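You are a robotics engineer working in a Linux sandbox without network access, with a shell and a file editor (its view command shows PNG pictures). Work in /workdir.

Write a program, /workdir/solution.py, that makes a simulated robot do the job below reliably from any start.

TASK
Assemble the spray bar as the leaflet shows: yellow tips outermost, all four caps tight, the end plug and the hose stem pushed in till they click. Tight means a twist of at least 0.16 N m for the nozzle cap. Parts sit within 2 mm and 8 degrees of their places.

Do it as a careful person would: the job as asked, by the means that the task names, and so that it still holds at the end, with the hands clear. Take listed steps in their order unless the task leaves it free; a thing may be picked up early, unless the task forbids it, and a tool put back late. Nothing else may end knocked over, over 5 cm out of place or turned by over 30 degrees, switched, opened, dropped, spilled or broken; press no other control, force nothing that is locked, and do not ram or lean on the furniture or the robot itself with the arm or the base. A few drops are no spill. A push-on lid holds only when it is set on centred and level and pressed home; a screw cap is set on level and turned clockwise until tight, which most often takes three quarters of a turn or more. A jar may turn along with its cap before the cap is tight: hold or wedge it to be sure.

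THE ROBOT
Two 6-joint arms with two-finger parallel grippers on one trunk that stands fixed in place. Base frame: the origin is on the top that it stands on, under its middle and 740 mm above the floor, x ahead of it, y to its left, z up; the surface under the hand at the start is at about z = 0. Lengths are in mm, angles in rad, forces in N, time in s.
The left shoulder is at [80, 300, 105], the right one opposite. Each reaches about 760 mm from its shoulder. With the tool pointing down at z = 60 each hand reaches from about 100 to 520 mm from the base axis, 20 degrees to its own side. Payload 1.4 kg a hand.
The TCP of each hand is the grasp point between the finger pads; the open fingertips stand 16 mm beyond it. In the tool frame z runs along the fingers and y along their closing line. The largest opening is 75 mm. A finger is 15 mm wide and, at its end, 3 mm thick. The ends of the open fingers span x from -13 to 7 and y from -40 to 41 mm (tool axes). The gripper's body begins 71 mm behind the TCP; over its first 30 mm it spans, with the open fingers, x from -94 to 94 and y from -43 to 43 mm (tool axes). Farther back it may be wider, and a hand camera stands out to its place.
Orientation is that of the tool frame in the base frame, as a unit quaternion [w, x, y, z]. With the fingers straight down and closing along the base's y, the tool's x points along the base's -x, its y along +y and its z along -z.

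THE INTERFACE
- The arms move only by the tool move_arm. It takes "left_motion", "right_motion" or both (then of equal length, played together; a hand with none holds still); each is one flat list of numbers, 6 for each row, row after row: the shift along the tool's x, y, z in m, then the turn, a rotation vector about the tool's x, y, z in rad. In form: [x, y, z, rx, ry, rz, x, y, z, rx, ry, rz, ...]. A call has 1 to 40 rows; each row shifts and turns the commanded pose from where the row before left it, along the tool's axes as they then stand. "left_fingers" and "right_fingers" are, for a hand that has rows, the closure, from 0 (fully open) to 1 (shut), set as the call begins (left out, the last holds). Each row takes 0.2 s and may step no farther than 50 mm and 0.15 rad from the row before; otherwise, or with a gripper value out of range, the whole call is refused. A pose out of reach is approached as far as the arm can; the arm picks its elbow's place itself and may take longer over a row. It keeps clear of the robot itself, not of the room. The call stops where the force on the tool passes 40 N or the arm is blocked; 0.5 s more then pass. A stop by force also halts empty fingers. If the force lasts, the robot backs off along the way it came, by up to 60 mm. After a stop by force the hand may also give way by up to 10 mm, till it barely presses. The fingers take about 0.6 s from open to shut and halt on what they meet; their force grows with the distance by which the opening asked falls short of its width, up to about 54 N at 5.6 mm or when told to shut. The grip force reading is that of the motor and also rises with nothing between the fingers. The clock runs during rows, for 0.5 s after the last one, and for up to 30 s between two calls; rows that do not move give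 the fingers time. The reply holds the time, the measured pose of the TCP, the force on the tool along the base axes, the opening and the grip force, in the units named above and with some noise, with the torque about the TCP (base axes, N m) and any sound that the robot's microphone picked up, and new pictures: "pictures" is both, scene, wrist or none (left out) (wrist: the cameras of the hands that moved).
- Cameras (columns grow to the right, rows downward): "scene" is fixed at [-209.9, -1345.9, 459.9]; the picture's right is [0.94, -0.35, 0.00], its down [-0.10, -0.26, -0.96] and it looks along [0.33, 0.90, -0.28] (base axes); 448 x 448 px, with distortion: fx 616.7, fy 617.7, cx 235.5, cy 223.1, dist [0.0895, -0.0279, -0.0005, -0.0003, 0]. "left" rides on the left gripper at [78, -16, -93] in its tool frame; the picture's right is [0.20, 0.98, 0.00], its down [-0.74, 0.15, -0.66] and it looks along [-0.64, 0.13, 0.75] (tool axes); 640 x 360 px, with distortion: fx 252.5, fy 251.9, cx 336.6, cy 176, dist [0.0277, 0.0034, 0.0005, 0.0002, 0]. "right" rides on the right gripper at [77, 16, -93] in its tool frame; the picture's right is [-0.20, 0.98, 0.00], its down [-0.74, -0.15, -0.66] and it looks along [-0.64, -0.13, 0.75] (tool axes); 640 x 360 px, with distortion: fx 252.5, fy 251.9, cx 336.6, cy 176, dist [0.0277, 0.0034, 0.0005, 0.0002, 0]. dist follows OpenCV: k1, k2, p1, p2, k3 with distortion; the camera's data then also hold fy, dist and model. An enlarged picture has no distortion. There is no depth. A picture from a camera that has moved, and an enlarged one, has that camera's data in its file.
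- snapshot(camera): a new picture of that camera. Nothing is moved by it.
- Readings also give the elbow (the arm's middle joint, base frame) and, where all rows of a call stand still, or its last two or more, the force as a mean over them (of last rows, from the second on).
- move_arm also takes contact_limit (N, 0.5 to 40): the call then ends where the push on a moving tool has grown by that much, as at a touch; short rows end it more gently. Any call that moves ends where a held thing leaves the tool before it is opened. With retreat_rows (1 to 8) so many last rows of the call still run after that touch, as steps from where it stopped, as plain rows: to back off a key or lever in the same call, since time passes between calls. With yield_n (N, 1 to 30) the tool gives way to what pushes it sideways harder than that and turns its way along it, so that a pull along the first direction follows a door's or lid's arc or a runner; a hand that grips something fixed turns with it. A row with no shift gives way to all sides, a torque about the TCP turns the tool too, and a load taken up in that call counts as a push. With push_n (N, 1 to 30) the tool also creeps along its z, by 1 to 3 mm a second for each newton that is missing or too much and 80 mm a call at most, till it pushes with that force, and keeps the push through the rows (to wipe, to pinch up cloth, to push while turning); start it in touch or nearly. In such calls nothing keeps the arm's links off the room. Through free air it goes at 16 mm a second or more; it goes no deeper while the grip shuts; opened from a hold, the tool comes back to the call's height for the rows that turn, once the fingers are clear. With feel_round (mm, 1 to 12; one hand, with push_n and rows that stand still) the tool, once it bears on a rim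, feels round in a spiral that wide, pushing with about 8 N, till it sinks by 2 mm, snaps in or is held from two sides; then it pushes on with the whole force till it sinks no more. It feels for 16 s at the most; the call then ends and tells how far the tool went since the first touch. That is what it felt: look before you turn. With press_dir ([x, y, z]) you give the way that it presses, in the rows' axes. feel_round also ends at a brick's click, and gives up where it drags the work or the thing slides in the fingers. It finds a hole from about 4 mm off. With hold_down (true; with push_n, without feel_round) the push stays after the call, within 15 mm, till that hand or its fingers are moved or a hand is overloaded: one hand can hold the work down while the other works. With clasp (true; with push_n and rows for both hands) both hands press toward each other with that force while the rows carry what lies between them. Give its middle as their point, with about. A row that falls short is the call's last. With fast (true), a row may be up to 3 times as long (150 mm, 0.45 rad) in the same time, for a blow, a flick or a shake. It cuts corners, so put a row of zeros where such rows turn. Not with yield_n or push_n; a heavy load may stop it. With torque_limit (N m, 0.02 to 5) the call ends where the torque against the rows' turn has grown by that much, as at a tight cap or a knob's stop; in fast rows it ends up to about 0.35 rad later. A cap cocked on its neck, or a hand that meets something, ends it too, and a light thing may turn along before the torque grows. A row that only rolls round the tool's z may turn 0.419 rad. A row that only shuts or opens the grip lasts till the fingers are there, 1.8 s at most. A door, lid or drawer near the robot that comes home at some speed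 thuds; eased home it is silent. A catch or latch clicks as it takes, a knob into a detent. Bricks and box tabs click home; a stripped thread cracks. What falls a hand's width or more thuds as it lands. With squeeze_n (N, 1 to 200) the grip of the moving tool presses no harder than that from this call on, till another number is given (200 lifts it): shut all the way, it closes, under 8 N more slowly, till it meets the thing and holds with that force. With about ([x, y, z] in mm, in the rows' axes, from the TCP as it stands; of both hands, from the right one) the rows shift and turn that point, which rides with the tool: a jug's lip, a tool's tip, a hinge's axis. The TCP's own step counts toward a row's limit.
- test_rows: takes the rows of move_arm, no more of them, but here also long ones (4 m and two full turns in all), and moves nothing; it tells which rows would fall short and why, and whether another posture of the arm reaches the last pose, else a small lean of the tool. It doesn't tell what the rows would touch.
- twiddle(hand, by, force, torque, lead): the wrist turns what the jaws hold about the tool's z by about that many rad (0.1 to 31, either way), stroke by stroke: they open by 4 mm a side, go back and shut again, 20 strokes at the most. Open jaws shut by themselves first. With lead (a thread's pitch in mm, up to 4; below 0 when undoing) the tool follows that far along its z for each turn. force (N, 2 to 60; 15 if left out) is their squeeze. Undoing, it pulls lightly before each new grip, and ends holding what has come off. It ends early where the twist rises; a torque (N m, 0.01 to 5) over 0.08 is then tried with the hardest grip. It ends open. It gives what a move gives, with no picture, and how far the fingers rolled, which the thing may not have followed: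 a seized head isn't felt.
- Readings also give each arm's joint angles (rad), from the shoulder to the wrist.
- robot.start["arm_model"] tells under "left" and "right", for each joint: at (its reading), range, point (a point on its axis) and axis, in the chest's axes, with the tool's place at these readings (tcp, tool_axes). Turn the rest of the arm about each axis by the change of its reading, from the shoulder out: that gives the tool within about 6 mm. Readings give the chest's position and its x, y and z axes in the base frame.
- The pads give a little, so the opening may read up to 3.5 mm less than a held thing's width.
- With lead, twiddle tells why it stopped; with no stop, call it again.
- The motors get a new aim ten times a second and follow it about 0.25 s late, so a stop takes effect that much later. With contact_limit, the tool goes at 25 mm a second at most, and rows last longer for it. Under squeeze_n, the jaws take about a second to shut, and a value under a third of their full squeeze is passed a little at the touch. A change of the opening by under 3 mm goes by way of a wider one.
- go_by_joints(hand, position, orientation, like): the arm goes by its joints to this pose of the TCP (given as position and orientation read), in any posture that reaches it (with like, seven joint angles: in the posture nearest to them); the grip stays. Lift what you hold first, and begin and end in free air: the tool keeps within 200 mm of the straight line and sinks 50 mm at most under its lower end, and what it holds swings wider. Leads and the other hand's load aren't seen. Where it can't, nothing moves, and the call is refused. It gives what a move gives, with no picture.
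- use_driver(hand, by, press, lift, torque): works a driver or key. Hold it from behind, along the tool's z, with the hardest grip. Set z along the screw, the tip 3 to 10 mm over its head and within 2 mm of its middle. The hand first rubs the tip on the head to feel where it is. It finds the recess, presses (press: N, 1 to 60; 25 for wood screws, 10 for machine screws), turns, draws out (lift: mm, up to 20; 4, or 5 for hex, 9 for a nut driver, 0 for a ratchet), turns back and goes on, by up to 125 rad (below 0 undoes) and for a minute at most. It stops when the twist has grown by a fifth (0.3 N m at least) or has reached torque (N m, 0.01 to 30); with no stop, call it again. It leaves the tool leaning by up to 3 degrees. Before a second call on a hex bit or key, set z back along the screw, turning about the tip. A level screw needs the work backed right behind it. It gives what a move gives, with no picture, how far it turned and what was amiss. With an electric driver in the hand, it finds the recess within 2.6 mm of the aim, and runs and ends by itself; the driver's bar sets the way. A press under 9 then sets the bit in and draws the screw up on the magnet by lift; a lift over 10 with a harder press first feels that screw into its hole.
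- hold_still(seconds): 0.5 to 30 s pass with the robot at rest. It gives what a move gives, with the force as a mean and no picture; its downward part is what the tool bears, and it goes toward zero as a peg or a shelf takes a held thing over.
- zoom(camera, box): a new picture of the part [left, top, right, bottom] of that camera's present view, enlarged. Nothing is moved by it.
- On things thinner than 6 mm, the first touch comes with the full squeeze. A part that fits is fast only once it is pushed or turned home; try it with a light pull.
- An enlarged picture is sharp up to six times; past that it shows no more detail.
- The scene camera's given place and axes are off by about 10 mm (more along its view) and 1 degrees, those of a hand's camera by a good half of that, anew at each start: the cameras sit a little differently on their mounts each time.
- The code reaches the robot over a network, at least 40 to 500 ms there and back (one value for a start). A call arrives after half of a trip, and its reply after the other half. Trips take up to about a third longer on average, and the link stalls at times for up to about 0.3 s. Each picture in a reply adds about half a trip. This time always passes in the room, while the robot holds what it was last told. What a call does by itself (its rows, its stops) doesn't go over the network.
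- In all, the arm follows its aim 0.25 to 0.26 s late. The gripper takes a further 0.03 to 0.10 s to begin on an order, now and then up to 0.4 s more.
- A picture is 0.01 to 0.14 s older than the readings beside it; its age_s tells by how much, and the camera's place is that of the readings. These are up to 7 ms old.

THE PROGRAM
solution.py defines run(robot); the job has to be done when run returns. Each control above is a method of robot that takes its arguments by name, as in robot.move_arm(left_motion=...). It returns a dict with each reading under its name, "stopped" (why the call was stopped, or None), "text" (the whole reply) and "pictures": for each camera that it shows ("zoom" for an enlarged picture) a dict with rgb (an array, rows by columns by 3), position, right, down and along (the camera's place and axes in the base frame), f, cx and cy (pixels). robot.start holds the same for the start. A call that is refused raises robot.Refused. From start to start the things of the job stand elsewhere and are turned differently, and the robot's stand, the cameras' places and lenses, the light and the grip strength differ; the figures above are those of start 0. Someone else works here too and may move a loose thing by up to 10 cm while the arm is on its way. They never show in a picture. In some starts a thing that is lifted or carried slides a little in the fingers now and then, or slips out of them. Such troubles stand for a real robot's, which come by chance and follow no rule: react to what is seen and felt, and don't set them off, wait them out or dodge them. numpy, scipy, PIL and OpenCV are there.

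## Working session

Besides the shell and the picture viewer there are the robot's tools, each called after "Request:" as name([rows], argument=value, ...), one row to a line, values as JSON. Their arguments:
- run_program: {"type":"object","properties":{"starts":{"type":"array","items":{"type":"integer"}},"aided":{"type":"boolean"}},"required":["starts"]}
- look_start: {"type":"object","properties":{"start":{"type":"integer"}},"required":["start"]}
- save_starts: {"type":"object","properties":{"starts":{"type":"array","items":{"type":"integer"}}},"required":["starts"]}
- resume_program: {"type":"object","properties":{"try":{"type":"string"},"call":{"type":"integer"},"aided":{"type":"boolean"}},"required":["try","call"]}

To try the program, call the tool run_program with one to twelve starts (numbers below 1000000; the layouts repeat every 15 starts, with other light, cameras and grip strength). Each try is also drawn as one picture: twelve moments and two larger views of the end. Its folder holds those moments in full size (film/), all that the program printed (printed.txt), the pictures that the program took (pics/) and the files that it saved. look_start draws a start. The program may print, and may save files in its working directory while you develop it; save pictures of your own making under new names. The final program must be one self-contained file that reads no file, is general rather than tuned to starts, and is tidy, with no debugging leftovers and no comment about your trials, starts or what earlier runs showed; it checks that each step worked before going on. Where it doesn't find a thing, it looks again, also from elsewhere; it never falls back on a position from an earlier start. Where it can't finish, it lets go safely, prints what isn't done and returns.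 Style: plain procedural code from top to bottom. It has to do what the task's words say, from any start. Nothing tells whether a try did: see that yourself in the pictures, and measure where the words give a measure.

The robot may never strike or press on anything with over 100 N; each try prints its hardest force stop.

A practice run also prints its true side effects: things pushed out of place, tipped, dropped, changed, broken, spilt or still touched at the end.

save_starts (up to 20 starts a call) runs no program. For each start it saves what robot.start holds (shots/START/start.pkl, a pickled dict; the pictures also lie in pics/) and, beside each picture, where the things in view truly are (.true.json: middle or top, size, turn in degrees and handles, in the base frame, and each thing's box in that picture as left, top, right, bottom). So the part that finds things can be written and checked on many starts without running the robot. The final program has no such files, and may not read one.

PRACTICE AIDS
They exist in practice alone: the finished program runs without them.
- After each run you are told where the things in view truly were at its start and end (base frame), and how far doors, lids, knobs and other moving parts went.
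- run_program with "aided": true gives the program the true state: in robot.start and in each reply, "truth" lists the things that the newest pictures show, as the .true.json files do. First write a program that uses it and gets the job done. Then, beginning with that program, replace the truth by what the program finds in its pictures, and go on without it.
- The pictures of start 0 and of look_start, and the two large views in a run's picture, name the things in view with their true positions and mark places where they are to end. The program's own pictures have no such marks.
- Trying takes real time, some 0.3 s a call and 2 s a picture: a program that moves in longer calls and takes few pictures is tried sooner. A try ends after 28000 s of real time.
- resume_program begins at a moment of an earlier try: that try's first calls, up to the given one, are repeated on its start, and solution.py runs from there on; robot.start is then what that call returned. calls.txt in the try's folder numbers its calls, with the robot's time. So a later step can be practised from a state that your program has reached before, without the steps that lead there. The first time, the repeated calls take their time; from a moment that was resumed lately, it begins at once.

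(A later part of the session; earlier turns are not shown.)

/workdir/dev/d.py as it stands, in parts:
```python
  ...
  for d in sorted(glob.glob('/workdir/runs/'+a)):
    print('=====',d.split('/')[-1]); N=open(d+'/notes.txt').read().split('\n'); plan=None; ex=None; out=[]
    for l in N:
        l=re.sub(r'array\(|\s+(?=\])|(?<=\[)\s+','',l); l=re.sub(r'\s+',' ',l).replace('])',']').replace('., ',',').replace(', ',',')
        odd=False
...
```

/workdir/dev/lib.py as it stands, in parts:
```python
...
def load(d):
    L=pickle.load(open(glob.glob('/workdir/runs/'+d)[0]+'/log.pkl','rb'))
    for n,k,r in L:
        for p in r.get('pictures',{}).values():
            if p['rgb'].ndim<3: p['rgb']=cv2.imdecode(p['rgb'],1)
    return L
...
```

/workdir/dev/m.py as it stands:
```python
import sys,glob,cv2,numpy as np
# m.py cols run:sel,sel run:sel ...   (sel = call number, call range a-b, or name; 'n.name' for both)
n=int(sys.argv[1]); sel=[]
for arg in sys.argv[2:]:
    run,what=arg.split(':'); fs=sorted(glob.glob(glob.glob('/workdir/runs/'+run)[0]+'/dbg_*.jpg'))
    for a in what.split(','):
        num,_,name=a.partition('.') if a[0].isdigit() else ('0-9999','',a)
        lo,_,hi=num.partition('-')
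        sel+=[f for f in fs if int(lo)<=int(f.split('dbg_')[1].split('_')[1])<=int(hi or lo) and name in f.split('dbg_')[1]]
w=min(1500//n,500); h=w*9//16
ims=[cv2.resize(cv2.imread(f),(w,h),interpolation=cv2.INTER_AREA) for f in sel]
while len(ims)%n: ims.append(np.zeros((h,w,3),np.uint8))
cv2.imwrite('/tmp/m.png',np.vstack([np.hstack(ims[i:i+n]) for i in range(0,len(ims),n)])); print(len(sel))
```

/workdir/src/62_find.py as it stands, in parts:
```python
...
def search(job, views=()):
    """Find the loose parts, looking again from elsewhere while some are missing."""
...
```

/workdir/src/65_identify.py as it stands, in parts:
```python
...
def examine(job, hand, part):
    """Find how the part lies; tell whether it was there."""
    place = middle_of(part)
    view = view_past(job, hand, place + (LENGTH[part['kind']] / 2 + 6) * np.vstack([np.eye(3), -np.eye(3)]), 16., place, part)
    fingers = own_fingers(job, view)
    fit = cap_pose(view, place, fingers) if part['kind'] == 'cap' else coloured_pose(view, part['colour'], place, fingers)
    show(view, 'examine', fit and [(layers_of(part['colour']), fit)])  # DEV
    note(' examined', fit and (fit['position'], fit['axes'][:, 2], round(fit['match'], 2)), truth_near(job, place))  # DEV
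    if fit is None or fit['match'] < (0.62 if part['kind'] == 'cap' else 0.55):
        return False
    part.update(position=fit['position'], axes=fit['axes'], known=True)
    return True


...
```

Request:
run_program(starts=[15,16,17,18,19,20,21,22,23,24,25,26], aided=true)

```text
start 15: the program ran to its end; ended at 871 s after 195 calls; force stops 0; side effects: none; picture: runs/019_start15/film.png
truly, at the start (base frame, mm): tip filter middle [416.0, 106.0, 15.0], turned 86.0 degrees; spray tip middle [258.0, -244.0, 8.0], turned 47.0 degrees; tip filter middle [301.0, -49.0, 15.0], turned -117.0 degrees; tip filter middle [432.0, -108.0, 15.0], turned -137.0 degrees; spray tip middle [368.0, -427.0, 11.0], turned 80.0 degrees; tip filter middle [275.0, 15.0, 15.0], turned 47.0 degrees; spray tip middle [259.0, -181.0, 11.0], turned 159.0 degrees; nozzle cap middle [301.0, 205.0, 11.0], turned 19.0 degrees; nozzle cap middle [119.0, -164.0, 11.0], turned 180.0 degrees; nozzle cap middle [163.0, -314.0, 11.0], turned 174.0 degrees; nozzle cap middle [180.0, -172.0, 11.0], turned 14.0 degrees; end plug middle [263.0, 126.0, 10.0], turned -76.0 degrees; hose stem middle [364.0, -552.0, 10.0], turned 170.0 degrees; spray bar leaflet middle [603.0, -139.0, 133.0], turned -86.0 degrees
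truly, at the end (base frame, mm): tip filter middle [340.0, -93.0, 69.0], turned 70.0 degrees; spray tip middle [440.0, -262.0, 8.0], turned -51.0 degrees; tip filter middle [340.0, -249.0, 69.0], turned 166.0 degrees; spray tip middle [276.0, -568.0, 11.0], turned 135.0 degrees; tip filter middle [340.0, -327.0, 69.0], turned -108.0 degrees; spray tip middle [368.0, -427.0, 11.0], turned 80.0 degrees; tip filter middle [340.0, -171.0, 69.0], turned 63.0 degrees; spray tip middle [259.0, -181.0, 11.0], turned 159.0 degrees; nozzle cap middle [301.0, 205.0, 11.0], turned 19.0 degrees; nozzle cap middle [119.0, -164.0, 11.0], turned 180.0 degrees; nozzle cap middle [163.0, -314.0, 11.0], turned 174.0 degrees; nozzle cap middle [180.0, -172.0, 11.0], turned 14.0 degrees; end plug middle [263.0, 126.0, 10.0], turned -76.0 degrees; hose stem middle [364.0, -552.0, 10.0], turned 170.0 degrees
Not done: yellow tip at 0; yellow tip at 3; red tip at 1; red tip at 2; black cap at 0; black cap at 1; black cap at 2; black cap at 3; orange plug at orange; blue stem at blue

start 16: the program ran to its end; ended at 1305 s after 515 calls; force stops 0; side effects: none; picture: runs/019_start16/film.png
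truly, at the start (base frame, mm): tip filter middle [73.0, 42.0, 15.0], turned 158.0 degrees; spray tip middle [197.0, -638.0, 11.0], turned 121.0 degrees; tip filter middle [148.0, -98.0, 15.0], turned 42.0 degrees; tip filter middle [167.0, -220.0, 15.0], turned 161.0 degrees; spray tip middle [435.0, -458.0, 11.0], turned -99.0 degrees; tip filter middle [137.0, 26.0, 15.0], turned 61.0 degrees; nozzle cap middle [264.0, -109.0, 11.0], turned 123.0 degrees; nozzle cap middle [420.0, -145.0, 11.0], turned -117.0 degrees; nozzle cap middle [433.0, -379.0, 11.0], turned -11.0 degrees; nozzle cap middle [396.0, -509.0, 11.0], turned 155.0 degrees; end plug middle [334.0, -21.0, 10.0], turned -111.0 degrees; spray bar leaflet middle [582.0, -248.0, 133.0], turned -88.0 degrees
truly, at the end (base frame, mm): tip filter middle [340.0, -143.0, 69.0], turned -130.0 degrees; spray tip middle [340.0, -376.0, 89.0], turned 138.0 degrees; tip filter middle [340.0, -299.0, 69.0], turned -107.0 degrees; spray tip middle [340.0, -299.0, 89.0], turned -131.0 degrees; tip filter middle [340.0, -221.0, 69.0], turned 106.0 degrees; nozzle cap middle [340.0, -143.0, 79.0], turned 126.0 degrees; nozzle cap middle [340.0, -221.0, 79.0], turned 158.0 degrees; nozzle cap middle [340.0, -299.0, 79.0], turned -4.0 degrees; nozzle cap middle [340.0, -377.0, 79.0], turned 139.0 degrees; end plug middle [340.0, -90.0, 40.0], turned 12.0 degrees; hose stem middle [340.0, -439.0, 40.0], turned 1.0 degrees; spray bar leaflet middle [582.0, -248.0, 133.0], turned -88.0 degrees
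The spray bar is assembled.

start 17: the program ran to its end; ended at 1221 s after 558 calls; force stops 0; side effects: none; picture: runs/019_start17/film.png
truly, at the start (base frame, mm): tip filter middle [286.0, 68.0, 15.0], turned 149.0 degrees; spray tip middle [338.0, -462.0, 11.0], turned 30.0 degrees; tip filter middle [167.0, -126.0, 15.0], turned 161.0 degrees; spray tip middle [151.0, -210.0, 11.0], turned -129.0 degrees; tip filter middle [368.0, 144.0, 15.0], turned -34.0 degrees; spray tip middle [138.0, -254.0, 11.0], turned -58.0 degrees; spray tip middle [280.0, -86.0, 11.0], turned -69.0 degrees; nozzle cap middle [71.0, -137.0, 11.0], turned -46.0 degrees; nozzle cap middle [275.0, -142.0, 11.0], turned 82.0 degrees; nozzle cap middle [101.0, -502.0, 11.0], turned -12.0 degrees; nozzle cap middle [269.0, -342.0, 11.0], turned 139.0 degrees; end plug middle [403.0, 8.0, 10.0], turned -105.0 degrees; hose stem middle [332.0, -389.0, 10.0], turned 118.0 degrees; spray bar leaflet middle [566.0, -284.0, 133.0], turned -86.0 degrees
truly, at the end (base frame, mm): tip filter middle [340.0, -121.0, 69.0], turned 147.0 degrees; spray tip middle [340.0, -277.0, 89.0], turned -178.0 degrees; tip filter middle [340.0, -199.0, 69.0], turned 13.0 degrees; spray tip middle [340.0, -121.0, 89.0], turned -54.0 degrees; tip filter middle [340.0, -43.0, 69.0], turned -48.0 degrees; spray tip middle [340.0, -199.0, 89.0], turned -133.0 degrees; spray tip middle [340.0, -43.0, 89.0], turned 112.0 degrees; nozzle cap middle [340.0, -121.0, 79.0], turned -122.0 degrees; nozzle cap middle [340.0, -43.0, 79.0], turned 61.0 degrees; nozzle cap middle [340.0, -277.0, 79.0], turned -27.0 degrees; nozzle cap middle [340.0, -199.0, 79.0], turned -164.0 degrees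; end plug middle [340.0, 10.0, 40.0], turned 180.0 degrees; hose stem middle [340.0, -339.0, 40.0], turned 180.0 degrees; spray bar leaflet middle [566.0, -284.0, 133.0], turned -86.0 degrees
The spray bar is assembled.

start 18: the program ran to its end; ended at 1095 s after 443 calls; force stops 0; side effects: none; picture: runs/019_start18/film.png
truly, at the start (base frame, mm): tip filter middle [307.0, 187.0, 15.0], turned -111.0 degrees; spray tip middle [155.0, 0.0, 11.0], turned 143.0 degrees; tip filter middle [366.0, 112.0, 15.0], turned -59.0 degrees; spray tip middle [277.0, -343.0, 11.0], turned 54.0 degrees; tip filter middle [434.0, -47.0, 15.0], turned -170.0 degrees; spray tip middle [417.0, -137.0, 11.0], turned -57.0 degrees; tip filter middle [7.0, 184.0, 15.0], turned 146.0 degrees; spray tip middle [150.0, -393.0, 11.0], turned 140.0 degrees; nozzle cap middle [399.0, 166.0, 11.0], turned 71.0 degrees; nozzle cap middle [149.0, 138.0, 11.0], turned 148.0 degrees; nozzle cap middle [423.0, -244.0, 11.0], turned -74.0 degrees; nozzle cap middle [282.0, -52.0, 11.0], turned -47.0 degrees; end plug middle [305.0, 105.0, 10.0], turned -119.0 degrees; hose stem middle [323.0, -269.0, 10.0], turned 178.0 degrees; spray bar leaflet middle [589.0, -100.0, 133.0], turned -90.0 degrees
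truly, at the end (base frame, mm): tip filter middle [340.0, 57.0, 69.0], turned -66.0 degrees; spray tip middle [340.0, 57.0, 89.0], turned 160.0 degrees; spray tip middle [340.0, -99.0, 89.0], turned 39.0 degrees; tip filter middle [340.0, -177.0, 69.0], turned 143.0 degrees; spray tip middle [340.0, -21.0, 89.0], turned 94.0 degrees; tip filter middle [340.0, -21.0, 69.0], turned 159.0 degrees; spray tip middle [339.0, -177.0, 89.0], turned -24.0 degrees; nozzle cap middle [340.0, 57.0, 79.0], turned 53.0 degrees; nozzle cap middle [340.0, -21.0, 79.0], turned 137.0 degrees; nozzle cap middle [340.0, -177.0, 79.0], turned 46.0 degrees; nozzle cap middle [340.0, -99.0, 79.0], turned 0.0 degrees; end plug middle [340.0, 110.0, 40.0], turned 179.0 degrees; hose stem middle [340.0, -239.0, 40.0], turned 2.0 degrees; clear strainer dome middle [230.0, -760.0, 29.0], turned -90.0 degrees; blue ring nut middle [320.0, -740.0, 9.0], turned -90.0 degrees; clogged screen middle [410.0, -740.0, 25.0], turned -90.0 degrees
The spray bar is assembled.

start 19: the program ran to its end; ended at 1135 s after 442 calls; force stops 0; side effects: none; picture: runs/019_start19/film.png
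truly, at the start (base frame, mm): tip filter middle [31.0, 142.0, 15.0], turned 98.0 degrees; spray tip middle [305.0, -327.0, 11.0], turned -24.0 degrees; tip filter middle [182.0, 211.0, 15.0], turned -135.0 degrees; spray tip middle [377.0, -441.0, 11.0], turned -117.0 degrees; tip filter middle [457.0, -209.0, 15.0], turned 18.0 degrees; spray tip middle [449.0, -25.0, 11.0], turned -124.0 degrees; tip filter middle [81.0, -152.0, 15.0], turned 41.0 degrees; spray tip middle [404.0, -28.0, 11.0], turned -78.0 degrees; nozzle cap middle [253.0, 241.0, 11.0], turned 157.0 degrees; nozzle cap middle [103.0, -65.0, 11.0], turned -102.0 degrees; nozzle cap middle [383.0, -297.0, 11.0], turned -55.0 degrees; end plug middle [382.0, 258.0, 10.0], turned -97.0 degrees; hose stem middle [434.0, -331.0, 10.0], turned 142.0 degrees; spray bar leaflet middle [595.0, -92.0, 133.0], turned -87.0 degrees
truly, at the end (base frame, mm): tip filter middle [340.0, -21.0, 69.0], turned 114.0 degrees; spray tip middle [340.0, -177.0, 89.0], turned 95.0 degrees; tip filter middle [340.0, 57.0, 69.0], turned 169.0 degrees; spray tip middle [340.0, -99.0, 89.0], turned 62.0 degrees; tip filter middle [340.0, -177.0, 69.0], turned -42.0 degrees; spray tip middle [339.0, -21.0, 89.0], turned 153.0 degrees; spray tip middle [340.0, 57.0, 89.0], turned -79.0 degrees; nozzle cap middle [340.0, 57.0, 79.0], turned -180.0 degrees; nozzle cap middle [340.0, -21.0, 79.0], turned -159.0 degrees; nozzle cap middle [340.0, -177.0, 79.0], turned 30.0 degrees; nozzle cap middle [340.0, -99.0, 79.0], turned 44.0 degrees; end plug middle [340.0, 110.0, 40.0], turned 180.0 degrees; hose stem middle [340.0, -239.0, 40.0], turned 1.0 degrees; clear strainer dome middle [230.0, -760.0, 29.0], turned -90.0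 degrees; blue ring nut middle [320.0, -740.0, 9.0], turned -90.0 degrees
The spray bar is assembled.

start 20: the program ran to its end; ended at 1053 s after 463 calls; force stops 0; side effects: none; picture: runs/019_start20/film.png
truly, at the start (base frame, mm): tip filter middle [283.0, -178.0, 15.0], turned 16.0 degrees; spray tip middle [466.0, -374.0, 11.0], turned 168.0 degrees; tip filter middle [301.0, 173.0, 15.0], turned -90.0 degrees; spray tip middle [188.0, -450.0, 11.0], turned 45.0 degrees; tip filter middle [142.0, 15.0, 15.0], turned -43.0 degrees; spray tip middle [75.0, -456.0, 11.0], turned 68.0 degrees; tip filter middle [160.0, -29.0, 15.0], turned 101.0 degrees; spray tip middle [421.0, -500.0, 11.0], turned -72.0 degrees; nozzle cap middle [234.0, 248.0, 11.0], turned -126.0 degrees; nozzle cap middle [452.0, -49.0, 11.0], turned 178.0 degrees; nozzle cap middle [379.0, -430.0, 11.0], turned -93.0 degrees; nozzle cap middle [440.0, -126.0, 11.0], turned 109.0 degrees; end plug middle [464.0, 121.0, 10.0], turned -116.0 degrees; hose stem middle [290.0, -477.0, 10.0], turned 118.0 degrees; spray bar leaflet middle [606.0, -246.0, 133.0], turned -88.0 degrees
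truly, at the end (base frame, mm): tip filter middle [340.0, -277.0, 69.0], turned -104.0 degrees; spray tip middle [340.0, -43.0, 89.0], turned -161.0 degrees; tip filter middle [340.0, -43.0, 69.0], turned -104.0 degrees; spray tip middle [340.0, -121.0, 89.0], turned -179.0 degrees; tip filter middle [340.0, -121.0, 69.0], turned -87.0 degrees; spray tip middle [340.0, -199.0, 89.0], turned -111.0 degrees; tip filter middle [340.0, -199.0, 69.0], turned -51.0 degrees; spray tip middle [340.0, -277.0, 89.0], turned -58.0 degrees; nozzle cap middle [340.0, -43.0, 79.0], turned 137.0 degrees; nozzle cap middle [340.0, -121.0, 79.0], turned -118.0 degrees; nozzle cap middle [340.0, -277.0, 79.0], turned 0.0 degrees; nozzle cap middle [340.0, -199.0, 79.0], turned -170.0 degrees; end plug middle [340.0, 10.0, 40.0], turned 180.0 degrees; hose stem middle [340.0, -339.0, 40.0], turned 180.0 degrees; spray bar leaflet middle [606.0, -246.0, 133.0], turned -88.0 degrees
The spray bar is assembled.

start 21: the program ran to its end; ended at 916 s after 368 calls; force stops 0; side effects: none; picture: runs/019_start21/film.png
truly, at the start (base frame, mm): tip filter middle [419.0, -106.0, 15.0], turned 148.0 degrees; spray tip middle [204.0, -364.0, 11.0], turned 69.0 degrees; tip filter middle [150.0, 107.0, 15.0], turned 124.0 degrees; spray tip middle [406.0, 121.0, 11.0], turned -1.0 degrees; tip filter middle [460.0, 37.0, 15.0], turned -18.0 degrees; spray tip middle [277.0, -23.0, 11.0], turned -126.0 degrees; tip filter middle [111.0, 33.0, 15.0], turned 120.0 degrees; spray tip middle [128.0, -116.0, 11.0], turned -129.0 degrees; nozzle cap middle [418.0, 232.0, 11.0], turned -88.0 degrees; nozzle cap middle [37.0, 161.0, 11.0], turned -170.0 degrees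; nozzle cap middle [271.0, -237.0, 11.0], turned -6.0 degrees; nozzle cap middle [126.0, -47.0, 11.0], turned -26.0 degrees; end plug middle [480.0, 319.0, 10.0], turned -128.0 degrees; hose stem middle [449.0, -228.0, 10.0], turned 169.0 degrees; spray bar leaflet middle [595.0, 68.0, 133.0], turned -91.0 degrees; clogged screen middle [410.0, -640.0, 25.0], turned -90.0 degrees
truly, at the end (base frame, mm): tip filter middle [340.0, -77.0, 69.0], turned -176.0 degrees; spray tip middle [340.0, -77.0, 89.0], turned -112.0 degrees; tip filter middle [340.0, 157.0, 69.0], turned -103.0 degrees; spray tip middle [340.0, 80.0, 89.0], turned 60.0 degrees; tip filter middle [340.0, 79.0, 69.0], turned -2.0 degrees; spray tip middle [340.0, 0.0, 89.0], turned -34.0 degrees; tip filter middle [340.0, 1.0, 69.0], turned -166.0 degrees; spray tip middle [340.0, 158.0, 89.0], turned -117.0 degrees; nozzle cap middle [340.0, 157.0, 79.0], turned 65.0 degrees; nozzle cap middle [37.0, 161.0, 11.0], turned -170.0 degrees; nozzle cap middle [340.0, -77.0, 79.0], turned 61.0 degrees; nozzle cap middle [126.0, -47.0, 11.0], turned -26.0 degrees; end plug middle [480.0, 319.0, 10.0], turned -128.0 degrees; hose stem middle [449.0, -228.0, 10.0], turned 169.0 degrees; clear strainer dome middle [230.0, -660.0, 29.0], turned -90.0 degrees; blue ring nut middle [320.0, -640.0, 9.0], turned -90.0 degrees
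Not done: black cap at 1; black cap at 2; orange plug at orange; blue stem at blue

start 22: the program ran to its end; ended at 2552 s after 879 calls; force stops 4, the hardest at 40 N; side effects: none; picture: runs/019_start22/film.png
truly, at the start (base frame, mm): tip filter middle [463.0, -80.0, 15.0], turned -7.0 degrees; spray tip middle [430.0, -232.0, 11.0], turned 43.0 degrees; tip filter middle [274.0, -59.0, 15.0], turned -130.0 degrees; spray tip middle [248.0, 107.0, 11.0], turned 116.0 degrees; tip filter middle [127.0, -110.0, 15.0], turned -11.0 degrees; spray tip middle [293.0, -123.0, 11.0], turned -55.0 degrees; tip filter middle [122.0, 49.0, 15.0], turned -163.0 degrees; spray tip middle [61.0, -151.0, 11.0], turned 108.0 degrees; nozzle cap middle [462.0, 285.0, 11.0], turned -74.0 degrees; nozzle cap middle [163.0, -37.0, 11.0], turned 130.0 degrees; nozzle cap middle [510.0, -412.0, 11.0], turned 69.0 degrees; end plug middle [242.0, 258.0, 10.0], turned -88.0 degrees; hose stem middle [510.0, -279.0, 10.0], turned 162.0 degrees; spray bar leaflet middle [610.0, -17.0, 133.0], turned -92.0 degrees
truly, at the end (base frame, mm): spray tip middle [340.0, -177.0, 89.0], turned -166.0 degrees; spray tip middle [340.0, -99.0, 89.0], turned -141.0 degrees; spray tip middle [340.0, -21.0, 89.0], turned -130.0 degrees; spray tip middle [340.0, 57.0, 89.0], turned 18.0 degrees; nozzle cap middle [340.0, 57.0, 79.0], turned -14.0 degrees; nozzle cap middle [340.0, -21.0, 79.0], turned 119.0 degrees; nozzle cap middle [340.0, -99.0, 79.0], turned 91.0 degrees; nozzle cap middle [340.0, -177.0, 79.0], turned 89.0 degrees; end plug middle [340.0, 110.0, 40.0], turned 0.0 degrees; hose stem middle [248.0, -227.0, 10.0], turned -177.0 degrees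; clear strainer dome middle [230.0, -760.0, 29.0], turned -90.0 degrees; blue ring nut middle [320.0, -740.0, 9.0], turned -90.0 degrees; clogged screen middle [410.0, -740.0, 25.0], turned -90.0 degrees
Not done: blue stem at blue

start 23: the program ran to its end; ended at 1172 s after 234 calls; force stops 0; side effects: none; picture: runs/019_start23/film.png
truly, at the start (base frame, mm): tip filter middle [184.0, -193.0, 7.0], turned 115.0 degrees; spray tip middle [149.0, -383.0, 8.0], turned 88.0 degrees; tip filter middle [278.0, -143.0, 15.0], turned -84.0 degrees; spray tip middle [415.0, -98.0, 11.0], turned 131.0 degrees; tip filter middle [380.0, -352.0, 15.0], turned 16.0 degrees; spray tip middle [405.0, -230.0, 11.0], turned -157.0 degrees; nozzle cap middle [520.0, 98.0, 11.0], turned -179.0 degrees; nozzle cap middle [287.0, -13.0, 11.0], turned -161.0 degrees; nozzle cap middle [348.0, -463.0, 11.0], turned 77.0 degrees; nozzle cap middle [45.0, -450.0, 11.0], turned 123.0 degrees; end plug middle [268.0, 127.0, 10.0], turned -92.0 degrees; hose stem middle [292.0, -549.0, 10.0], turned 166.0 degrees; spray bar leaflet middle [581.0, -223.0, 133.0], turned -96.0 degrees
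truly, at the end (base frame, mm): tip filter middle [340.0, -249.0, 69.0], turned 140.0 degrees; spray tip middle [412.0, -22.0, 8.0], turned 171.0 degrees; tip filter middle [340.0, -93.0, 69.0], turned 155.0 degrees; spray tip middle [135.0, -60.0, 11.0], turned -100.0 degrees; tip filter middle [340.0, -171.0, 69.0], turned -144.0 degrees; spray tip middle [415.0, -98.0, 11.0], turned 131.0 degrees; tip filter middle [340.0, -327.0, 69.0], turned -107.0 degrees; spray tip middle [340.0, -93.0, 89.0], turned -97.0 degrees; nozzle cap middle [520.0, 98.0, 11.0], turned -179.0 degrees; nozzle cap middle [287.0, -13.0, 11.0], turned -161.0 degrees; nozzle cap middle [348.0, -463.0, 11.0], turned 77.0 degrees; nozzle cap middle [45.0, -450.0, 11.0], turned 123.0 degrees; end plug middle [268.0, 127.0, 10.0], turned -92.0 degrees; hose stem middle [292.0, -549.0, 10.0], turned 166.0 degrees; spray bar leaflet middle [581.0, -223.0, 133.0], turned -96.0 degrees
Not done: yellow tip at 0; red tip at 1; red tip at 2; black cap at 0; black cap at 1; black cap at 2; black cap at 3; orange plug at orange; blue stem at blue

start 24: the program ran to its end; ended at 1137 s after 456 calls; force stops 0; side effects: none; picture: runs/019_start24/film.png
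truly, at the start (base frame, mm): tip filter middle [296.0, 340.0, 15.0], turned 38.0 degrees; spray tip middle [311.0, -222.0, 11.0], turned -155.0 degrees; tip filter middle [278.0, 49.0, 15.0], turned -75.0 degrees; spray tip middle [291.0, 114.0, 11.0], turned 89.0 degrees; tip filter middle [117.0, -112.0, 15.0], turned 105.0 degrees; spray tip middle [129.0, -377.0, 11.0], turned 17.0 degrees; tip filter middle [417.0, 165.0, 15.0], turned 38.0 degrees; spray tip middle [379.0, -335.0, 11.0], turned -128.0 degrees; nozzle cap middle [216.0, 242.0, 11.0], turned 22.0 degrees; nozzle cap middle [395.0, 112.0, 11.0], turned 81.0 degrees; nozzle cap middle [158.0, -452.0, 11.0], turned 18.0 degrees; nozzle cap middle [115.0, -39.0, 11.0], turned -108.0 degrees; end plug middle [303.0, 192.0, 10.0], turned -124.0 degrees; hose stem middle [360.0, -251.0, 10.0], turned 119.0 degrees; spray bar leaflet middle [595.0, 48.0, 133.0], turned -87.0 degrees
truly, at the end (base frame, mm): tip filter middle [340.0, 57.0, 69.0], turned -22.0 degrees; tip filter middle [340.0, -99.0, 69.0], turned 165.0 degrees; spray tip middle [339.0, -21.0, 89.0], turned 59.0 degrees; tip filter middle [340.0, -177.0, 69.0], turned 120.0 degrees; spray tip middle [340.0, -99.0, 89.0], turned -73.0 degrees; spray tip middle [340.0, -177.0, 89.0], turned 8.0 degrees; nozzle cap middle [340.0, 57.0, 79.0], turned -60.0 degrees; nozzle cap middle [340.0, -21.0, 79.0], turned 137.0 degrees; nozzle cap middle [340.0, -177.0, 79.0], turned 62.0 degrees; nozzle cap middle [340.0, -99.0, 79.0], turned -134.0 degrees; end plug middle [340.0, 110.0, 40.0], turned 180.0 degrees; hose stem middle [340.0, -239.0, 40.0], turned 180.0 degrees; clear strainer dome middle [230.0, -760.0, 29.0], turned -90.0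 degrees; blue ring nut middle [320.0, -740.0, 9.0], turned -90.0 degrees; clogged screen middle [410.0, -740.0, 25.0], turned -90.0 degrees
The spray bar is assembled.

start 25: the program ran to its end; ended at 1101 s after 463 calls; force stops 0; side effects: none; picture: runs/019_start25/film.png
truly, at the start (base frame, mm): tip filter middle [263.0, -86.0, 15.0], turned -14.0 degrees; spray tip middle [263.0, 259.0, 11.0], turned 22.0 degrees; tip filter middle [271.0, 57.0, 15.0], turned 143.0 degrees; spray tip middle [389.0, -174.0, 11.0], turned -161.0 degrees; tip filter middle [219.0, 350.0, 15.0], turned -42.0 degrees; spray tip middle [412.0, 147.0, 11.0], turned -125.0 degrees; tip filter middle [161.0, -163.0, 15.0], turned -129.0 degrees; spray tip middle [118.0, -5.0, 11.0], turned -155.0 degrees; nozzle cap middle [422.0, 212.0, 11.0], turned 3.0 degrees; nozzle cap middle [427.0, -4.0, 11.0], turned 106.0 degrees; nozzle cap middle [322.0, -325.0, 11.0], turned 158.0 degrees; end plug middle [279.0, 329.0, 10.0], turned -124.0 degrees; hose stem middle [517.0, -218.0, 10.0], turned 107.0 degrees; spray bar leaflet middle [611.0, 84.0, 133.0], turned -90.0 degrees; clogged screen middle [410.0, -640.0, 25.0], turned -90.0 degrees
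truly, at the end (base frame, mm): tip filter middle [340.0, 1.0, 69.0], turned -118.0 degrees; spray tip middle [340.0, 157.0, 89.0], turned -23.0 degrees; spray tip middle [340.0, 1.0, 89.0], turned -72.0 degrees; spray tip middle [340.0, 79.0, 89.0], turned -110.0 degrees; spray tip middle [340.0, -77.0, 89.0], turned -155.0 degrees; nozzle cap middle [340.0, 157.0, 79.0], turned -15.0 degrees; nozzle cap middle [340.0, 79.0, 79.0], turned -15.0 degrees; nozzle cap middle [340.0, 1.0, 79.0], turned 41.0 degrees; nozzle cap middle [340.0, -77.0, 79.0], turned -119.0 degrees; end plug middle [340.0, 210.0, 40.0], turned 0.0 degrees; hose stem middle [340.0, -139.0, 40.0], turned 179.0 degrees; clear strainer dome middle [230.0, -660.0, 29.0], turned -90.0 degrees; blue ring nut middle [320.0, -640.0, 9.0], turned -90.0 degrees; clogged screen middle [410.0, -640.0, 25.0], turned -90.0 degrees
The spray bar is assembled.

start 26: the program ran to its end; ended at 1525 s after 439 calls; force stops 0; side effects: none; picture: runs/019_start26/film.png
truly, at the start (base frame, mm): tip filter middle [272.0, 323.0, 15.0], turned 14.0 degrees; spray tip middle [146.0, 304.0, 11.0], turned 169.0 degrees; tip filter middle [39.0, 583.0, 15.0], turned 95.0 degrees; spray tip middle [237.0, 65.0, 11.0], turned 36.0 degrees; tip filter middle [270.0, 361.0, 15.0], turned -118.0 degrees; spray tip middle [164.0, 0.0, 11.0], turned -44.0 degrees; tip filter middle [291.0, 150.0, 15.0], turned -106.0 degrees; spray tip middle [255.0, 258.0, 11.0], turned -157.0 degrees; nozzle cap middle [96.0, 631.0, 11.0], turned -12.0 degrees; nozzle cap middle [347.0, 529.0, 11.0], turned -127.0 degrees; nozzle cap middle [67.0, 110.0, 11.0], turned -45.0 degrees; end plug middle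 [458.0, 631.0, 10.0], turned -116.0 degrees; hose stem middle [365.0, 76.0, 10.0], turned 146.0 degrees; clogged screen middle [410.0, -340.0, 25.0], turned -90.0 degrees; blue ring nut middle [320.0, -340.0, 9.0], turned -90.0 degrees; spray bar leaflet middle [580.0, 347.0, 133.0], turned -80.0 degrees
truly, at the end (base frame, mm): spray tip middle [340.0, 457.0, 89.0], turned 50.0 degrees; spray tip middle [340.0, 379.0, 89.0], turned -159.0 degrees; spray tip middle [340.0, 301.0, 89.0], turned 121.0 degrees; tip filter middle [340.0, 223.0, 69.0], turned -17.0 degrees; spray tip middle [340.0, 223.0, 89.0], turned -156.0 degrees; nozzle cap middle [340.0, 457.0, 79.0], turned 150.0 degrees; nozzle cap middle [340.0, 379.0, 79.0], turned -60.0 degrees; nozzle cap middle [340.0, 301.0, 79.0], turned -98.0 degrees; nozzle cap middle [340.0, 223.0, 79.0], turned 30.0 degrees; end plug middle [458.0, 631.0, 10.0], turned -116.0 degrees; hose stem middle [365.0, 76.0, 10.0], turned 146.0 degrees; clear strainer dome middle [230.0, -360.0, 29.0], turned -90.0 degrees; blue ring nut middle [320.0, -340.0, 9.0], turned -90.0 degrees; clogged screen middle [410.0, -340.0, 25.0], turned -90.0 degrees; clean screen middle [230.0, -630.0, 25.0], turned -90.0 degrees; red scrap tray middle [370.0, -690.0, 18.0], turned -90.0 degrees
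Not done: orange plug at orange; blue stem at blue
```

```bash
cd /workdir; cat > dev/s.py <<'E'
import sys,glob,re
# s.py run from to : one line per plan
d=glob.glob('/workdir/runs/'+sys.argv[1])[0]; lo,hi=int(sys.argv[2]),int(sys.argv[3]); out=''
for l in open(d+'/notes.txt'):
    m=re.match(r'(\d+) +(.*)',l)
    if not m or not lo<=int(m.group(1))<=hi: continue
    l=re.sub(r'array\(|\s+(?=\])|(?<=\[)\s+','',m.group(2)); l=re.sub(r'\s+',' ',l).replace('])',']').replace(', ',','); 
    if l.startswith('PLAN'): out+='\n'+m.group(1)+' '+re.sub(r'(\d\d+)\.\d?',r'\1',l[5:])
    elif l.startswith('examined'): out+=' |ex '+(re.search(r'\],([\d.]+)\)',l) or re.search('(None)',l)).group(1)
    elif re.match('MISS|LOST|REFUSED|NOT|laid|gripped',l): out+=' |'+l.split()[0]
    elif l.startswith('>>') and 'torque grew' not in l: out+=' |'+l[5:60]
print('\n'.join(x[:200] for x in out.split('\n')[:int(sys.argv[4]) if len(sys.argv)>4 else 14]))
E
python dev/s.py 019_start15 90 999; python dev/s.py 019_start23 120 999 12; python dev/s.py 019_start21 230 999 14; python dev/s.py 019_start26 380 999 6
```

```text
 |gripped
104 yellow [268 -241 0.] [0. 0. 1.] (2.4,'right',0.0,0.15,0,[351,-323,78]) 2.8 |ex 1.0
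107 yellow [259 -242 11] [1. 0.1 -0.2] (4.0,'right',0.0,2.17,None,[450 ,-249,10]) 8.7 |ex 1.0 |gripped |laid
125 yellow [451 -250 8.3] [0. -1. -0.2] None 87 |ex 1.0
128 yellow [452 -246 8.8] [0. -1. -0.2] None 81 |ex 1.0
131 yellow [451 -246 9.] [0. -1. -0.2] None 94 |ex 1.0
134 yellow [451 -246 9.1] [0. -1. -0.2] None 85 |ex 1.0
137 yellow [451 -246 9.1] [0. -1. -0.2] None 84 |ex 1.0
140 yellow [268 -178 0.] [0. 0. 1.] (2.6,'right',5.5,0.15,0,[351,-323,78]) 2.6 |ex 0.9
143 yellow [266 -172 8.9] [0.5 -0.8 -0.2] None 84 |ex 0.98
146 yellow [269 -177 0.8] [0. 0. 1.] (2.5,'right',5.5,0.15,0,[351,-323,78]) 2.8 |ex 0.97
149 yellow [267 -172 7.7] [0.4 -0.9 -0.3] None 89 |ex 0.97
152 yellow [269 -177 0.8] [0. 0. 1.] (2.6,'right',5.5,0.15,0,[351,-323,78]) 2.6 |ex 0.91
155 yellow [266 -172 9.2] [0.5 -0.8 -0.3] None 83 |ex 0.98

125 yellow [148 -380 0.] [0. 0. 1.] (3.4,'right',4.71,0.0,0,[338,-325,78]) 1.3 |ex 1.0
129 yellow [138 -382 12] [1. 0.1 -0.3] (4.2,'right',0.26,1.98,None,[410 ,-30,10]) 7.7 |ex 1.0 |gripped |laid
145 yellow [410 -29 9.] [0. 1. -0.2] None 62 |ex 1.0
148 yellow [412 -29 7.8] [-0. 1. -0.2] None 71 |ex 1.0
151 yellow [411 -29 8.1] [-0. 1. -0.2] None 77 |ex 1.0
154 yellow [411 -29 8.5] [-0. 1. -0.2] None 67 |ex 1.0
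157 yellow [411 -29 8.3] [-0. 1. -0.2] None 69 |ex 1.0
160 yellow [411 -29 8.4] [-0. 1. -0.2] None 59 |ex 1.0
163 yellow [402 -227 0.] [0. 0. 1.] (1.9,'right',0.0,0.15,3,[338,-91,78]) 0.7 |ex 1.0 |gripped
185 yellow [411 -29 8.1] [-0. 1. -0.2] None 43 |ex 1.0
188 yellow [412 -29 7.7] [-0. 1. -0.2] None 40 |ex 1.0
 |gripped |gripped
245 black [416 236 0.] [0. 0. 1.] (1.5,'left',1.31,0.15,3,[337,159,73]) 1.6 |ex 0.92
249 black [414 237 -1.] [-0. 0. 1.] (1.5,'left',3.14,0.15,3,[337,159,73]) 0.9 |ex 0.92 |gripped |gripped |gripped |gripped |gripped |gripped
303 black [38 162 0.] [0. 0. 1.] (2.8,'left',0.0,0.15,2,[337,81,73]) 2.6 |REFUSED
306 black [38 162 0.] [0. 0. 1.] (2.8,'left',6.02,0.15,2,[337,81,73]) 2.4 |REFUSED
308 black [38 162 0.] [0. 0. 1.] (3.1,'left',2.88,0.15,2,[337,81,73]) 3.0 |REFUSED
310 black [38 162 0.] [0. 0. 1.] (3.1,'left',5.76,0.15,2,[337,81,73]) 2.7 |REFUSED
312 black [38 162 0.] [0. 0. 1.] (3.1,'left',5.24,0.3,2,[337,81,73]) 2.3 |REFUSED
314 black [38 162 0.] [0. 0. 1.] (3.3,'left',3.67,0.3,2,[337,81,73]) 2.7 |REFUSED
316 black [38 162 0.] [0. 0. 1.] (3.3,'left',2.88,0.3,2,[337,81,73]) 2.7 |REFUSED
318 black [38 162 0.] [0. 0. 1.] (3.3,'left',3.4,0.3,2,[337,81,73]) 2.6 |REFUSED
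320 black [38 162 0.] [0. 0. 1.] (3.6,'left',6.02,0.45,2,[337,81,73]) 2.5 |REFUSED
322 black [38 162 0.] [0. 0. 1.] (3.6,'left',3.14,0.0,2,[337,81,73]) 2.7 |REFUSED
324 black [38 162 0.] [0. 0. 1.] (3.7,'left',2.88,0.45,2,[337,81,73]) 2.7 |REFUSED
 |ex 1.0
381 orange [450 617 6.7] [0. 1. 0.] None 65 |ex 1.0
384 orange [448 617 7.] [0. 1. -0.] None 66 |ex 1.0
387 orange [448 617 7.3] [0. 1. -0.] None 63 |ex 1.0
390 orange [448 617 7.5] [0. 1. -0.] None 64 |ex 1.0
393 orange [448 617 7.2] [0. 1. -0.] None 63 |ex 1.0
```

```bash
cd /workdir; python dev/s.py 019_start22 20 560 30 | cut -c1-180 | tail -16; grep -n "PLAN blue" runs/019_start22/notes.txt | head -3; python dev/m.py 3 019_start15:142.examine,145.examine,148.examine
```

```text
150 red [239 106 0.] [0. 0. 1.] (5.2,'right',0.0,0.15,2,[331,-21 ,78]) 1.9 |ex 1.0 |gripped |MISS |laid
183 red [409 -20 1.] [-0. 0. 1.] (1.9,'right',0.0,0.15,1,[331,-99 ,78]) 2.6 |ex 1.0
186 red [409 -20 0.7] [0. 0. 1.] (1.9,'right',0.52,0.15,1,[331,-99 ,78]) 3.5 |ex 1.0 |gripped
210 red [285 -122 0.] [0. 0. 1.] (3.5,'left',0.0,0.6,2,[331,-21 ,78]) 2.3 |ex 0.99 |gripped
235 black [497 -408 0.] [0. 0. 1.] (2.3,'right',0.52,0.15,0,[331,-177 ,73]) 0.9 |ex 0.93
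239 black [503 -407 -0.2] [0. 0. 1.] (2.4,'right',0.0,0.15,0,[331,-177 ,73]) 0.5 |ex 0.88 |gripped |gripped |gripped |gripped |gripped
287 black [447 284 0.] [0. 0. 1.] (2.1,'left',1.05,0.15,3,[331,57 ,73]) 1.7 |ex 0.91
291 black [454 284 -4.2] [0. 0. 1.] (2.3,'left',0.0,0.15,3,[331,57 ,73]) 0.6 |ex 0.88 |gripped |gripped |gripped |gripped |gripped
337 black [275 -378 0.] [0. 0. 1.] (2.2,'right',0.79,0.15,1,[331,-99 ,73]) 1.8 |ex 0.91
341 black [272 -374 -1.4] [0. 0. 1.] (2.3,'right',3.14,0.15,1,[331,-99 ,73]) 0.3 |ex 0.93 |gripped |gripped |gripped |gripped |gripped
381 black [155 -36 0.] [0. 0. 1.] (2.2,'left',3.4,0.3,2,[331,-21 ,73]) 3.4 |ex 0.88
386 black [151 -37 2.5] [-0. -0. 1.] (2.6,'left',6.02,0.3,2,[331,-21 ,73]) 2.0 |ex 0.9 |gripped |left hand out of reach,approached as far as the arm can |gripped |gripped |gripped 
443 orange [214 260 9.3] [1. 0. 0.] False 0.0 |ex 0.95
447 orange [242 242 7.3] [-0.4 0.9 -0.] (2.5,'left',3.14,-1.46,'orange',[331,93,40]) 0.2 |ex 1.0 |gripped |heard: snap']
473 blue [473 -276 9.8] [1. 0. 0.] False 0.0 |ex 0.95
477 blue [492 -251 9.7] [0.3 -0.9 -0.] (4.4,'right',0.26,1.47,'blue',[331,-213,40]) 1.0 |ex 0.98 |gripped |heard: snap'] |NOT |gripped |heard: pop'] |stops so far: 1,the hardest at
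339:473 PLAN blue [ 473.9 -276.1    9.8] [1. 0. 0.] False 0.0
341:477 PLAN blue [ 492.3 -251.1    9.7] [ 0.3 -0.9 -0. ] (4.4, 'right', 0.26, 1.47, 'blue', array([ 331.4, -213.4,   40. ])) 1.0
452:563 PLAN blue [ 298.6 -256.4   11. ] [1. 0. 0.] False 0.0Traceback (most recent call last):
  File "/workdir/dev/m.py", line 13, in <module>
    cv2.imwrite('/tmp/m.png',np.vstack([np.hstack(ims[i:i+n]) for i in range(0,len(ims),n)])); print(len(sel))
                             ~~~~~~~~~^^^^^^^^^^^^^^^^^^^^^^^^^^^^^^^^^^^^^^^^^^^^^^^^^^^^^^
    return _nx.concatenate(arrs, 0, dtype=dtype, casting=casting)
           ~~~~~~~~~~~~~~~^^^^^^^^^^^^^^^^^^^^^^^^^^^^^^^^^^^^^^^
ValueError: need at least one array to concatenate
```

View /tmp/m.png

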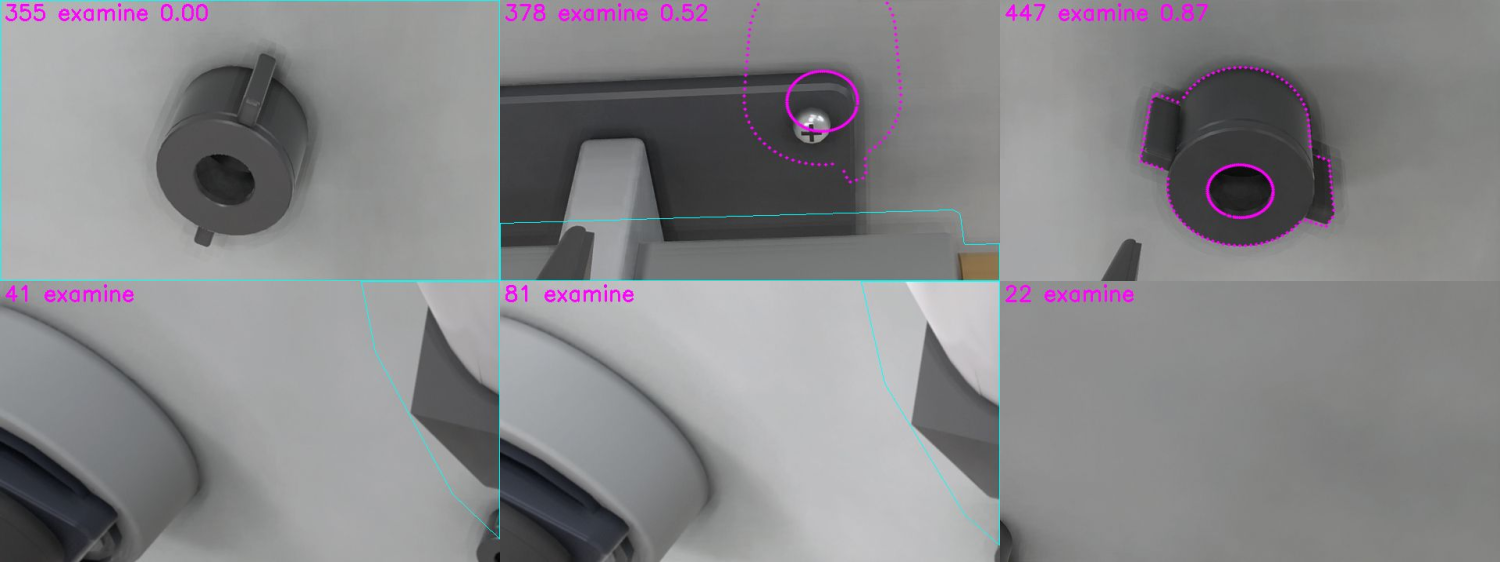

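```bash
cd /workdir; awk '$1>=488 && $1<=530' runs/019_start22/notes.txt | sed 's/array(//g; s/  */ /g' | cut -c1-140 | head -48; python dev/m.py 3 019_start15:141-149.examine 019_start22:495-503.refit,495-496.goal
```

```text
489 held [0.9 0.2 0.2] [ 0. 0.3 -1.4] 0.93 65
489 goal [ 331.1 -211.9 39. ] 1.0 33
489 aside [1.6 0. 4.2] gap 19.8 askew 0.5
491 held [-0. 0. -0.1] [-0.1 0.1 -0.1] 0.77 54
491 goal [ 331.1 -212.1 39.3] 1.0 24
491 aside [-1. -0. -0.2] gap 4.1 askew 0.1
493 held [ 0.2 0. -0.3] [-0. 0.1 0.2] 0.93 65
493 goal [ 330.9 -212. 39.1] 1.0 34
493 aside [-0.3 -0. 1.2] gap 6.6 askew 0.1
495 held [-0.1 -0. 0. ] [ 0. 0. -0.2] 0.79 55
495 goal [ 331.2 -211.9 39.3] 1.0 24
495 aside [ 0.8 0. -0.5] gap 4.8 askew 0.1
497 press 7 [ 330.7 -244.4 51.1] [-1.0, -7.5, 4.6]
498 press 10 [ 330.5 -242.8 51.3] [-2.1, -7.6, 5.2]
499 >> ['heard: snap']
499 press 14 [ 330.7 -230.7 49.5] [-1.8, -11.6, 2.1]
500 press 1 [ 331. -232.3 49.7] [-1.7, -3.4, 2.4]
503 seated True [-0.4 -5.2 -5. ] [('e stem', [340, -239, 40], 90)]
503 NOT SEATED
505 gripped 22.5 27.7 [-27.2 -0. 10.7]
509 held [ 1.1 0.4 -3.2] [ 3.3 -3.3 -2.4] 0.59 35
509 goal [ 331.2 -211.9 39.3] 0.0 0
509 aside [ 0.2 0. -1.7] gap -3.2 askew 1.3
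511 held [ 1.8 0.3 -0.4] [ 1.6 -1.9 -1.7] 0.62 37
511 goal [ 331.2 -211.9 39.3] 0.0 0
511 aside [ 0.5 0. -0.8] gap -4.4 askew 1.2
512 >> ['heard: pop']
513 held [ 0.2 -0.2 0.8] [ 1.6 -1.8 -11.2] 0.59 40
513 goal [ 331.2 -211.9 39.3] 0.0 0
513 aside [ 0.3 0. -1.1] gap -2.4 askew 1.2
514 >> ['stops so far: 1, the hardest at 40 N', 'stopped in row 3 (right hand): the force on the tool passed its limit at 40 N (the readings
515 held [3.8 0.4 1.5] [ 0.9 -1.3 -1.7] 0.57 32
515 goal [ 331.2 -211.9 39.3] 0.0 0
515 aside [ 0.7 0. -0.5] gap -7.4 askew 0.6
516 >> ['stops so far: 1, the hardest at 40 N']
517 >> ['stops so far: 1, the hardest at 40 N']
517 press 7 [ 330.5 -219. 48.8] [-1.0, -6.0, 3.2]
518 >> ['stops so far: 1, the hardest at 40 N']
518 press 10 [ 330.2 -218. 48.6] [-1.7, -9.0, 4.0]
519 >> ['stops so far: 1, the hardest at 40 N']
519 press 14 [ 330. -216.6 48.7] [-3.1, -13.6, 7.7]
520 held [2. 0.2 2.7] [ -2.2 -0.7 -18. ] 0.7 26
520 port gap [ 0. -1. 0.] 0.0
521 >> ['stops so far: 1, the hardest at 40 N']
521 press 1 [ 330.2 -218. 48.5] [-0.3, -4.7, 5.8]
522 >> ['stops so far: 1, the hardest at 40 N']
523 >> ['stops so far: 1, the hardest at 40 N']
524 >> ['stops so far: 1, the hardest at 40 N']
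5
```

View /tmp/m.png

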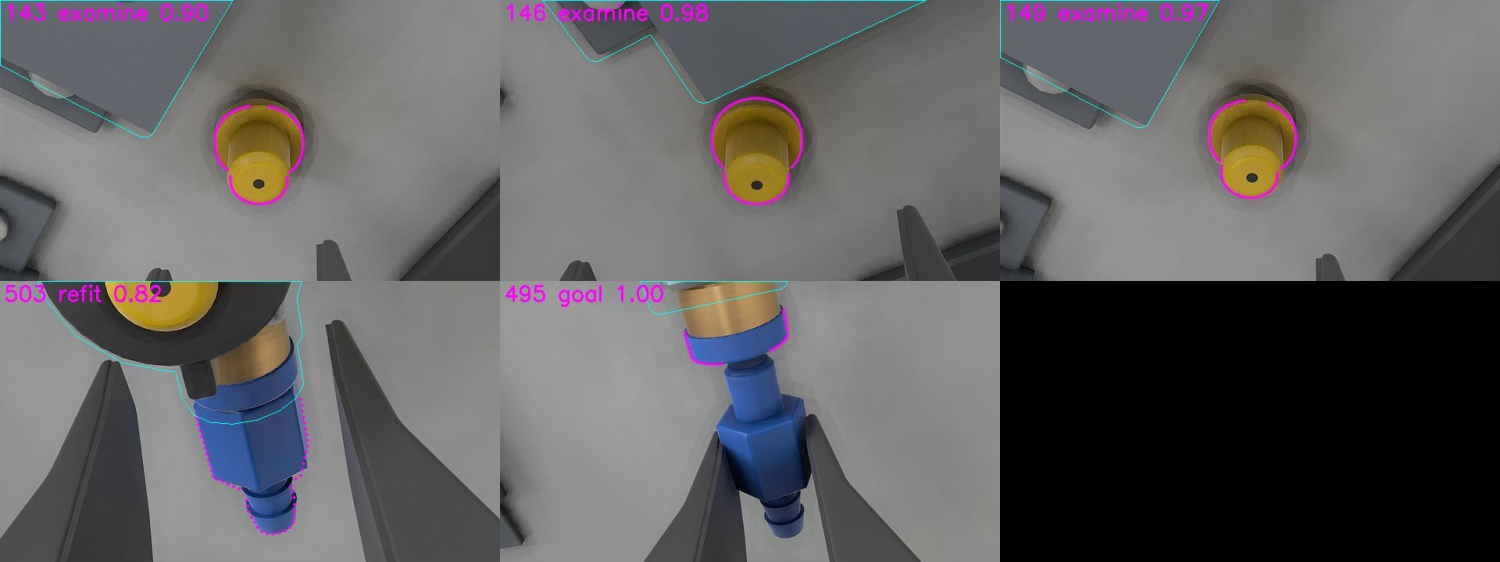

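```bash
cd /workdir; cat > dev/stat.py <<'E'
import sys,glob,re,numpy as np,collections
bad=[]; n=collections.Counter(); S=collections.defaultdict(list)
for a in sys.argv[1:]:
  for d in sorted(glob.glob('/workdir/runs/'+a)):
    for l in open(d+'/notes.txt'):
        m=re.match(r'(\d+) +examined \(array\(\[(.*?)\]\), array\(\[(.*?)\]\), ([\d.]+)\) \[\(\'(.*?)\', (\[.*?\]), (\d+)\)\]$',l)
        if m and float(m.group(4))>0.55:
            ax=eval('['+m.group(3)+']'); n[m.group(5)]+=1
            if abs(np.degrees(np.arccos(np.clip(ax[2],-1,1)))-int(m.group(7)))>20: bad.append((d[-11:],m.group(1),m.group(5),ax,m.group(7)))
        m=re.match(r'(\d+) +seated (\w+) \[(.*?)\] (.*)',l)
        if m: S['port' if 'plug' in l or 'stem' in l else 'socket'].append([float(x) for x in m.group(3).split()]+[m.group(2)=='True'])
print(n); print(*bad,sep='\n')
for k,v in S.items(): v=np.array(v); print(k,len(v),v.min(0),v.max(0),v.std(0).round(2))
E
python dev/stat.py '01[679]_*'; du -sh runs; df -h /workdir | tail -1
```

```text
Counter({'le cap': 197, 'ay tip': 163, 'filter': 140, 'd plug': 57, 'e stem': 50})
('017_start11', '104', 'filter', [-0.2, 1.0, 0.2], '0')
('017_start11', '106', 'filter', [-0.2, 1.0, 0.2], '0')
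('019_start15', '143', 'ay tip', [0.5, -0.8, -0.2], '0')
('019_start15', '149', 'ay tip', [0.4, -0.9, -0.3], '0')
('019_start15', '155', 'ay tip', [0.5, -0.8, -0.3], '0')
('019_start15', '161', 'ay tip', [0.5, -0.9, -0.3], '0')
('019_start15', '167', 'ay tip', [0.5, -0.9, -0.2], '0')
('019_start15', '176', 'ay tip', [0.5, -0.9, -0.3], '0')
('019_start15', '185', 'ay tip', [0.5, -0.9, -0.3], '0')
('019_start15', '194', 'ay tip', [0.4, -0.9, -0.2], '0')
socket 196 [-2.  -1.4 -1.6  1. ] [1.5 1.1 2.4 1. ] [0.39 0.41 0.43 0.  ]
port 37 [-0.8 -5.2 -5.   1. ] [0.5 3.4 1.1 1. ] [0.27 1.71 1.13 0.  ]
4.7G	runs
/dev/vda        252G  6.3G   75G   8% /
```

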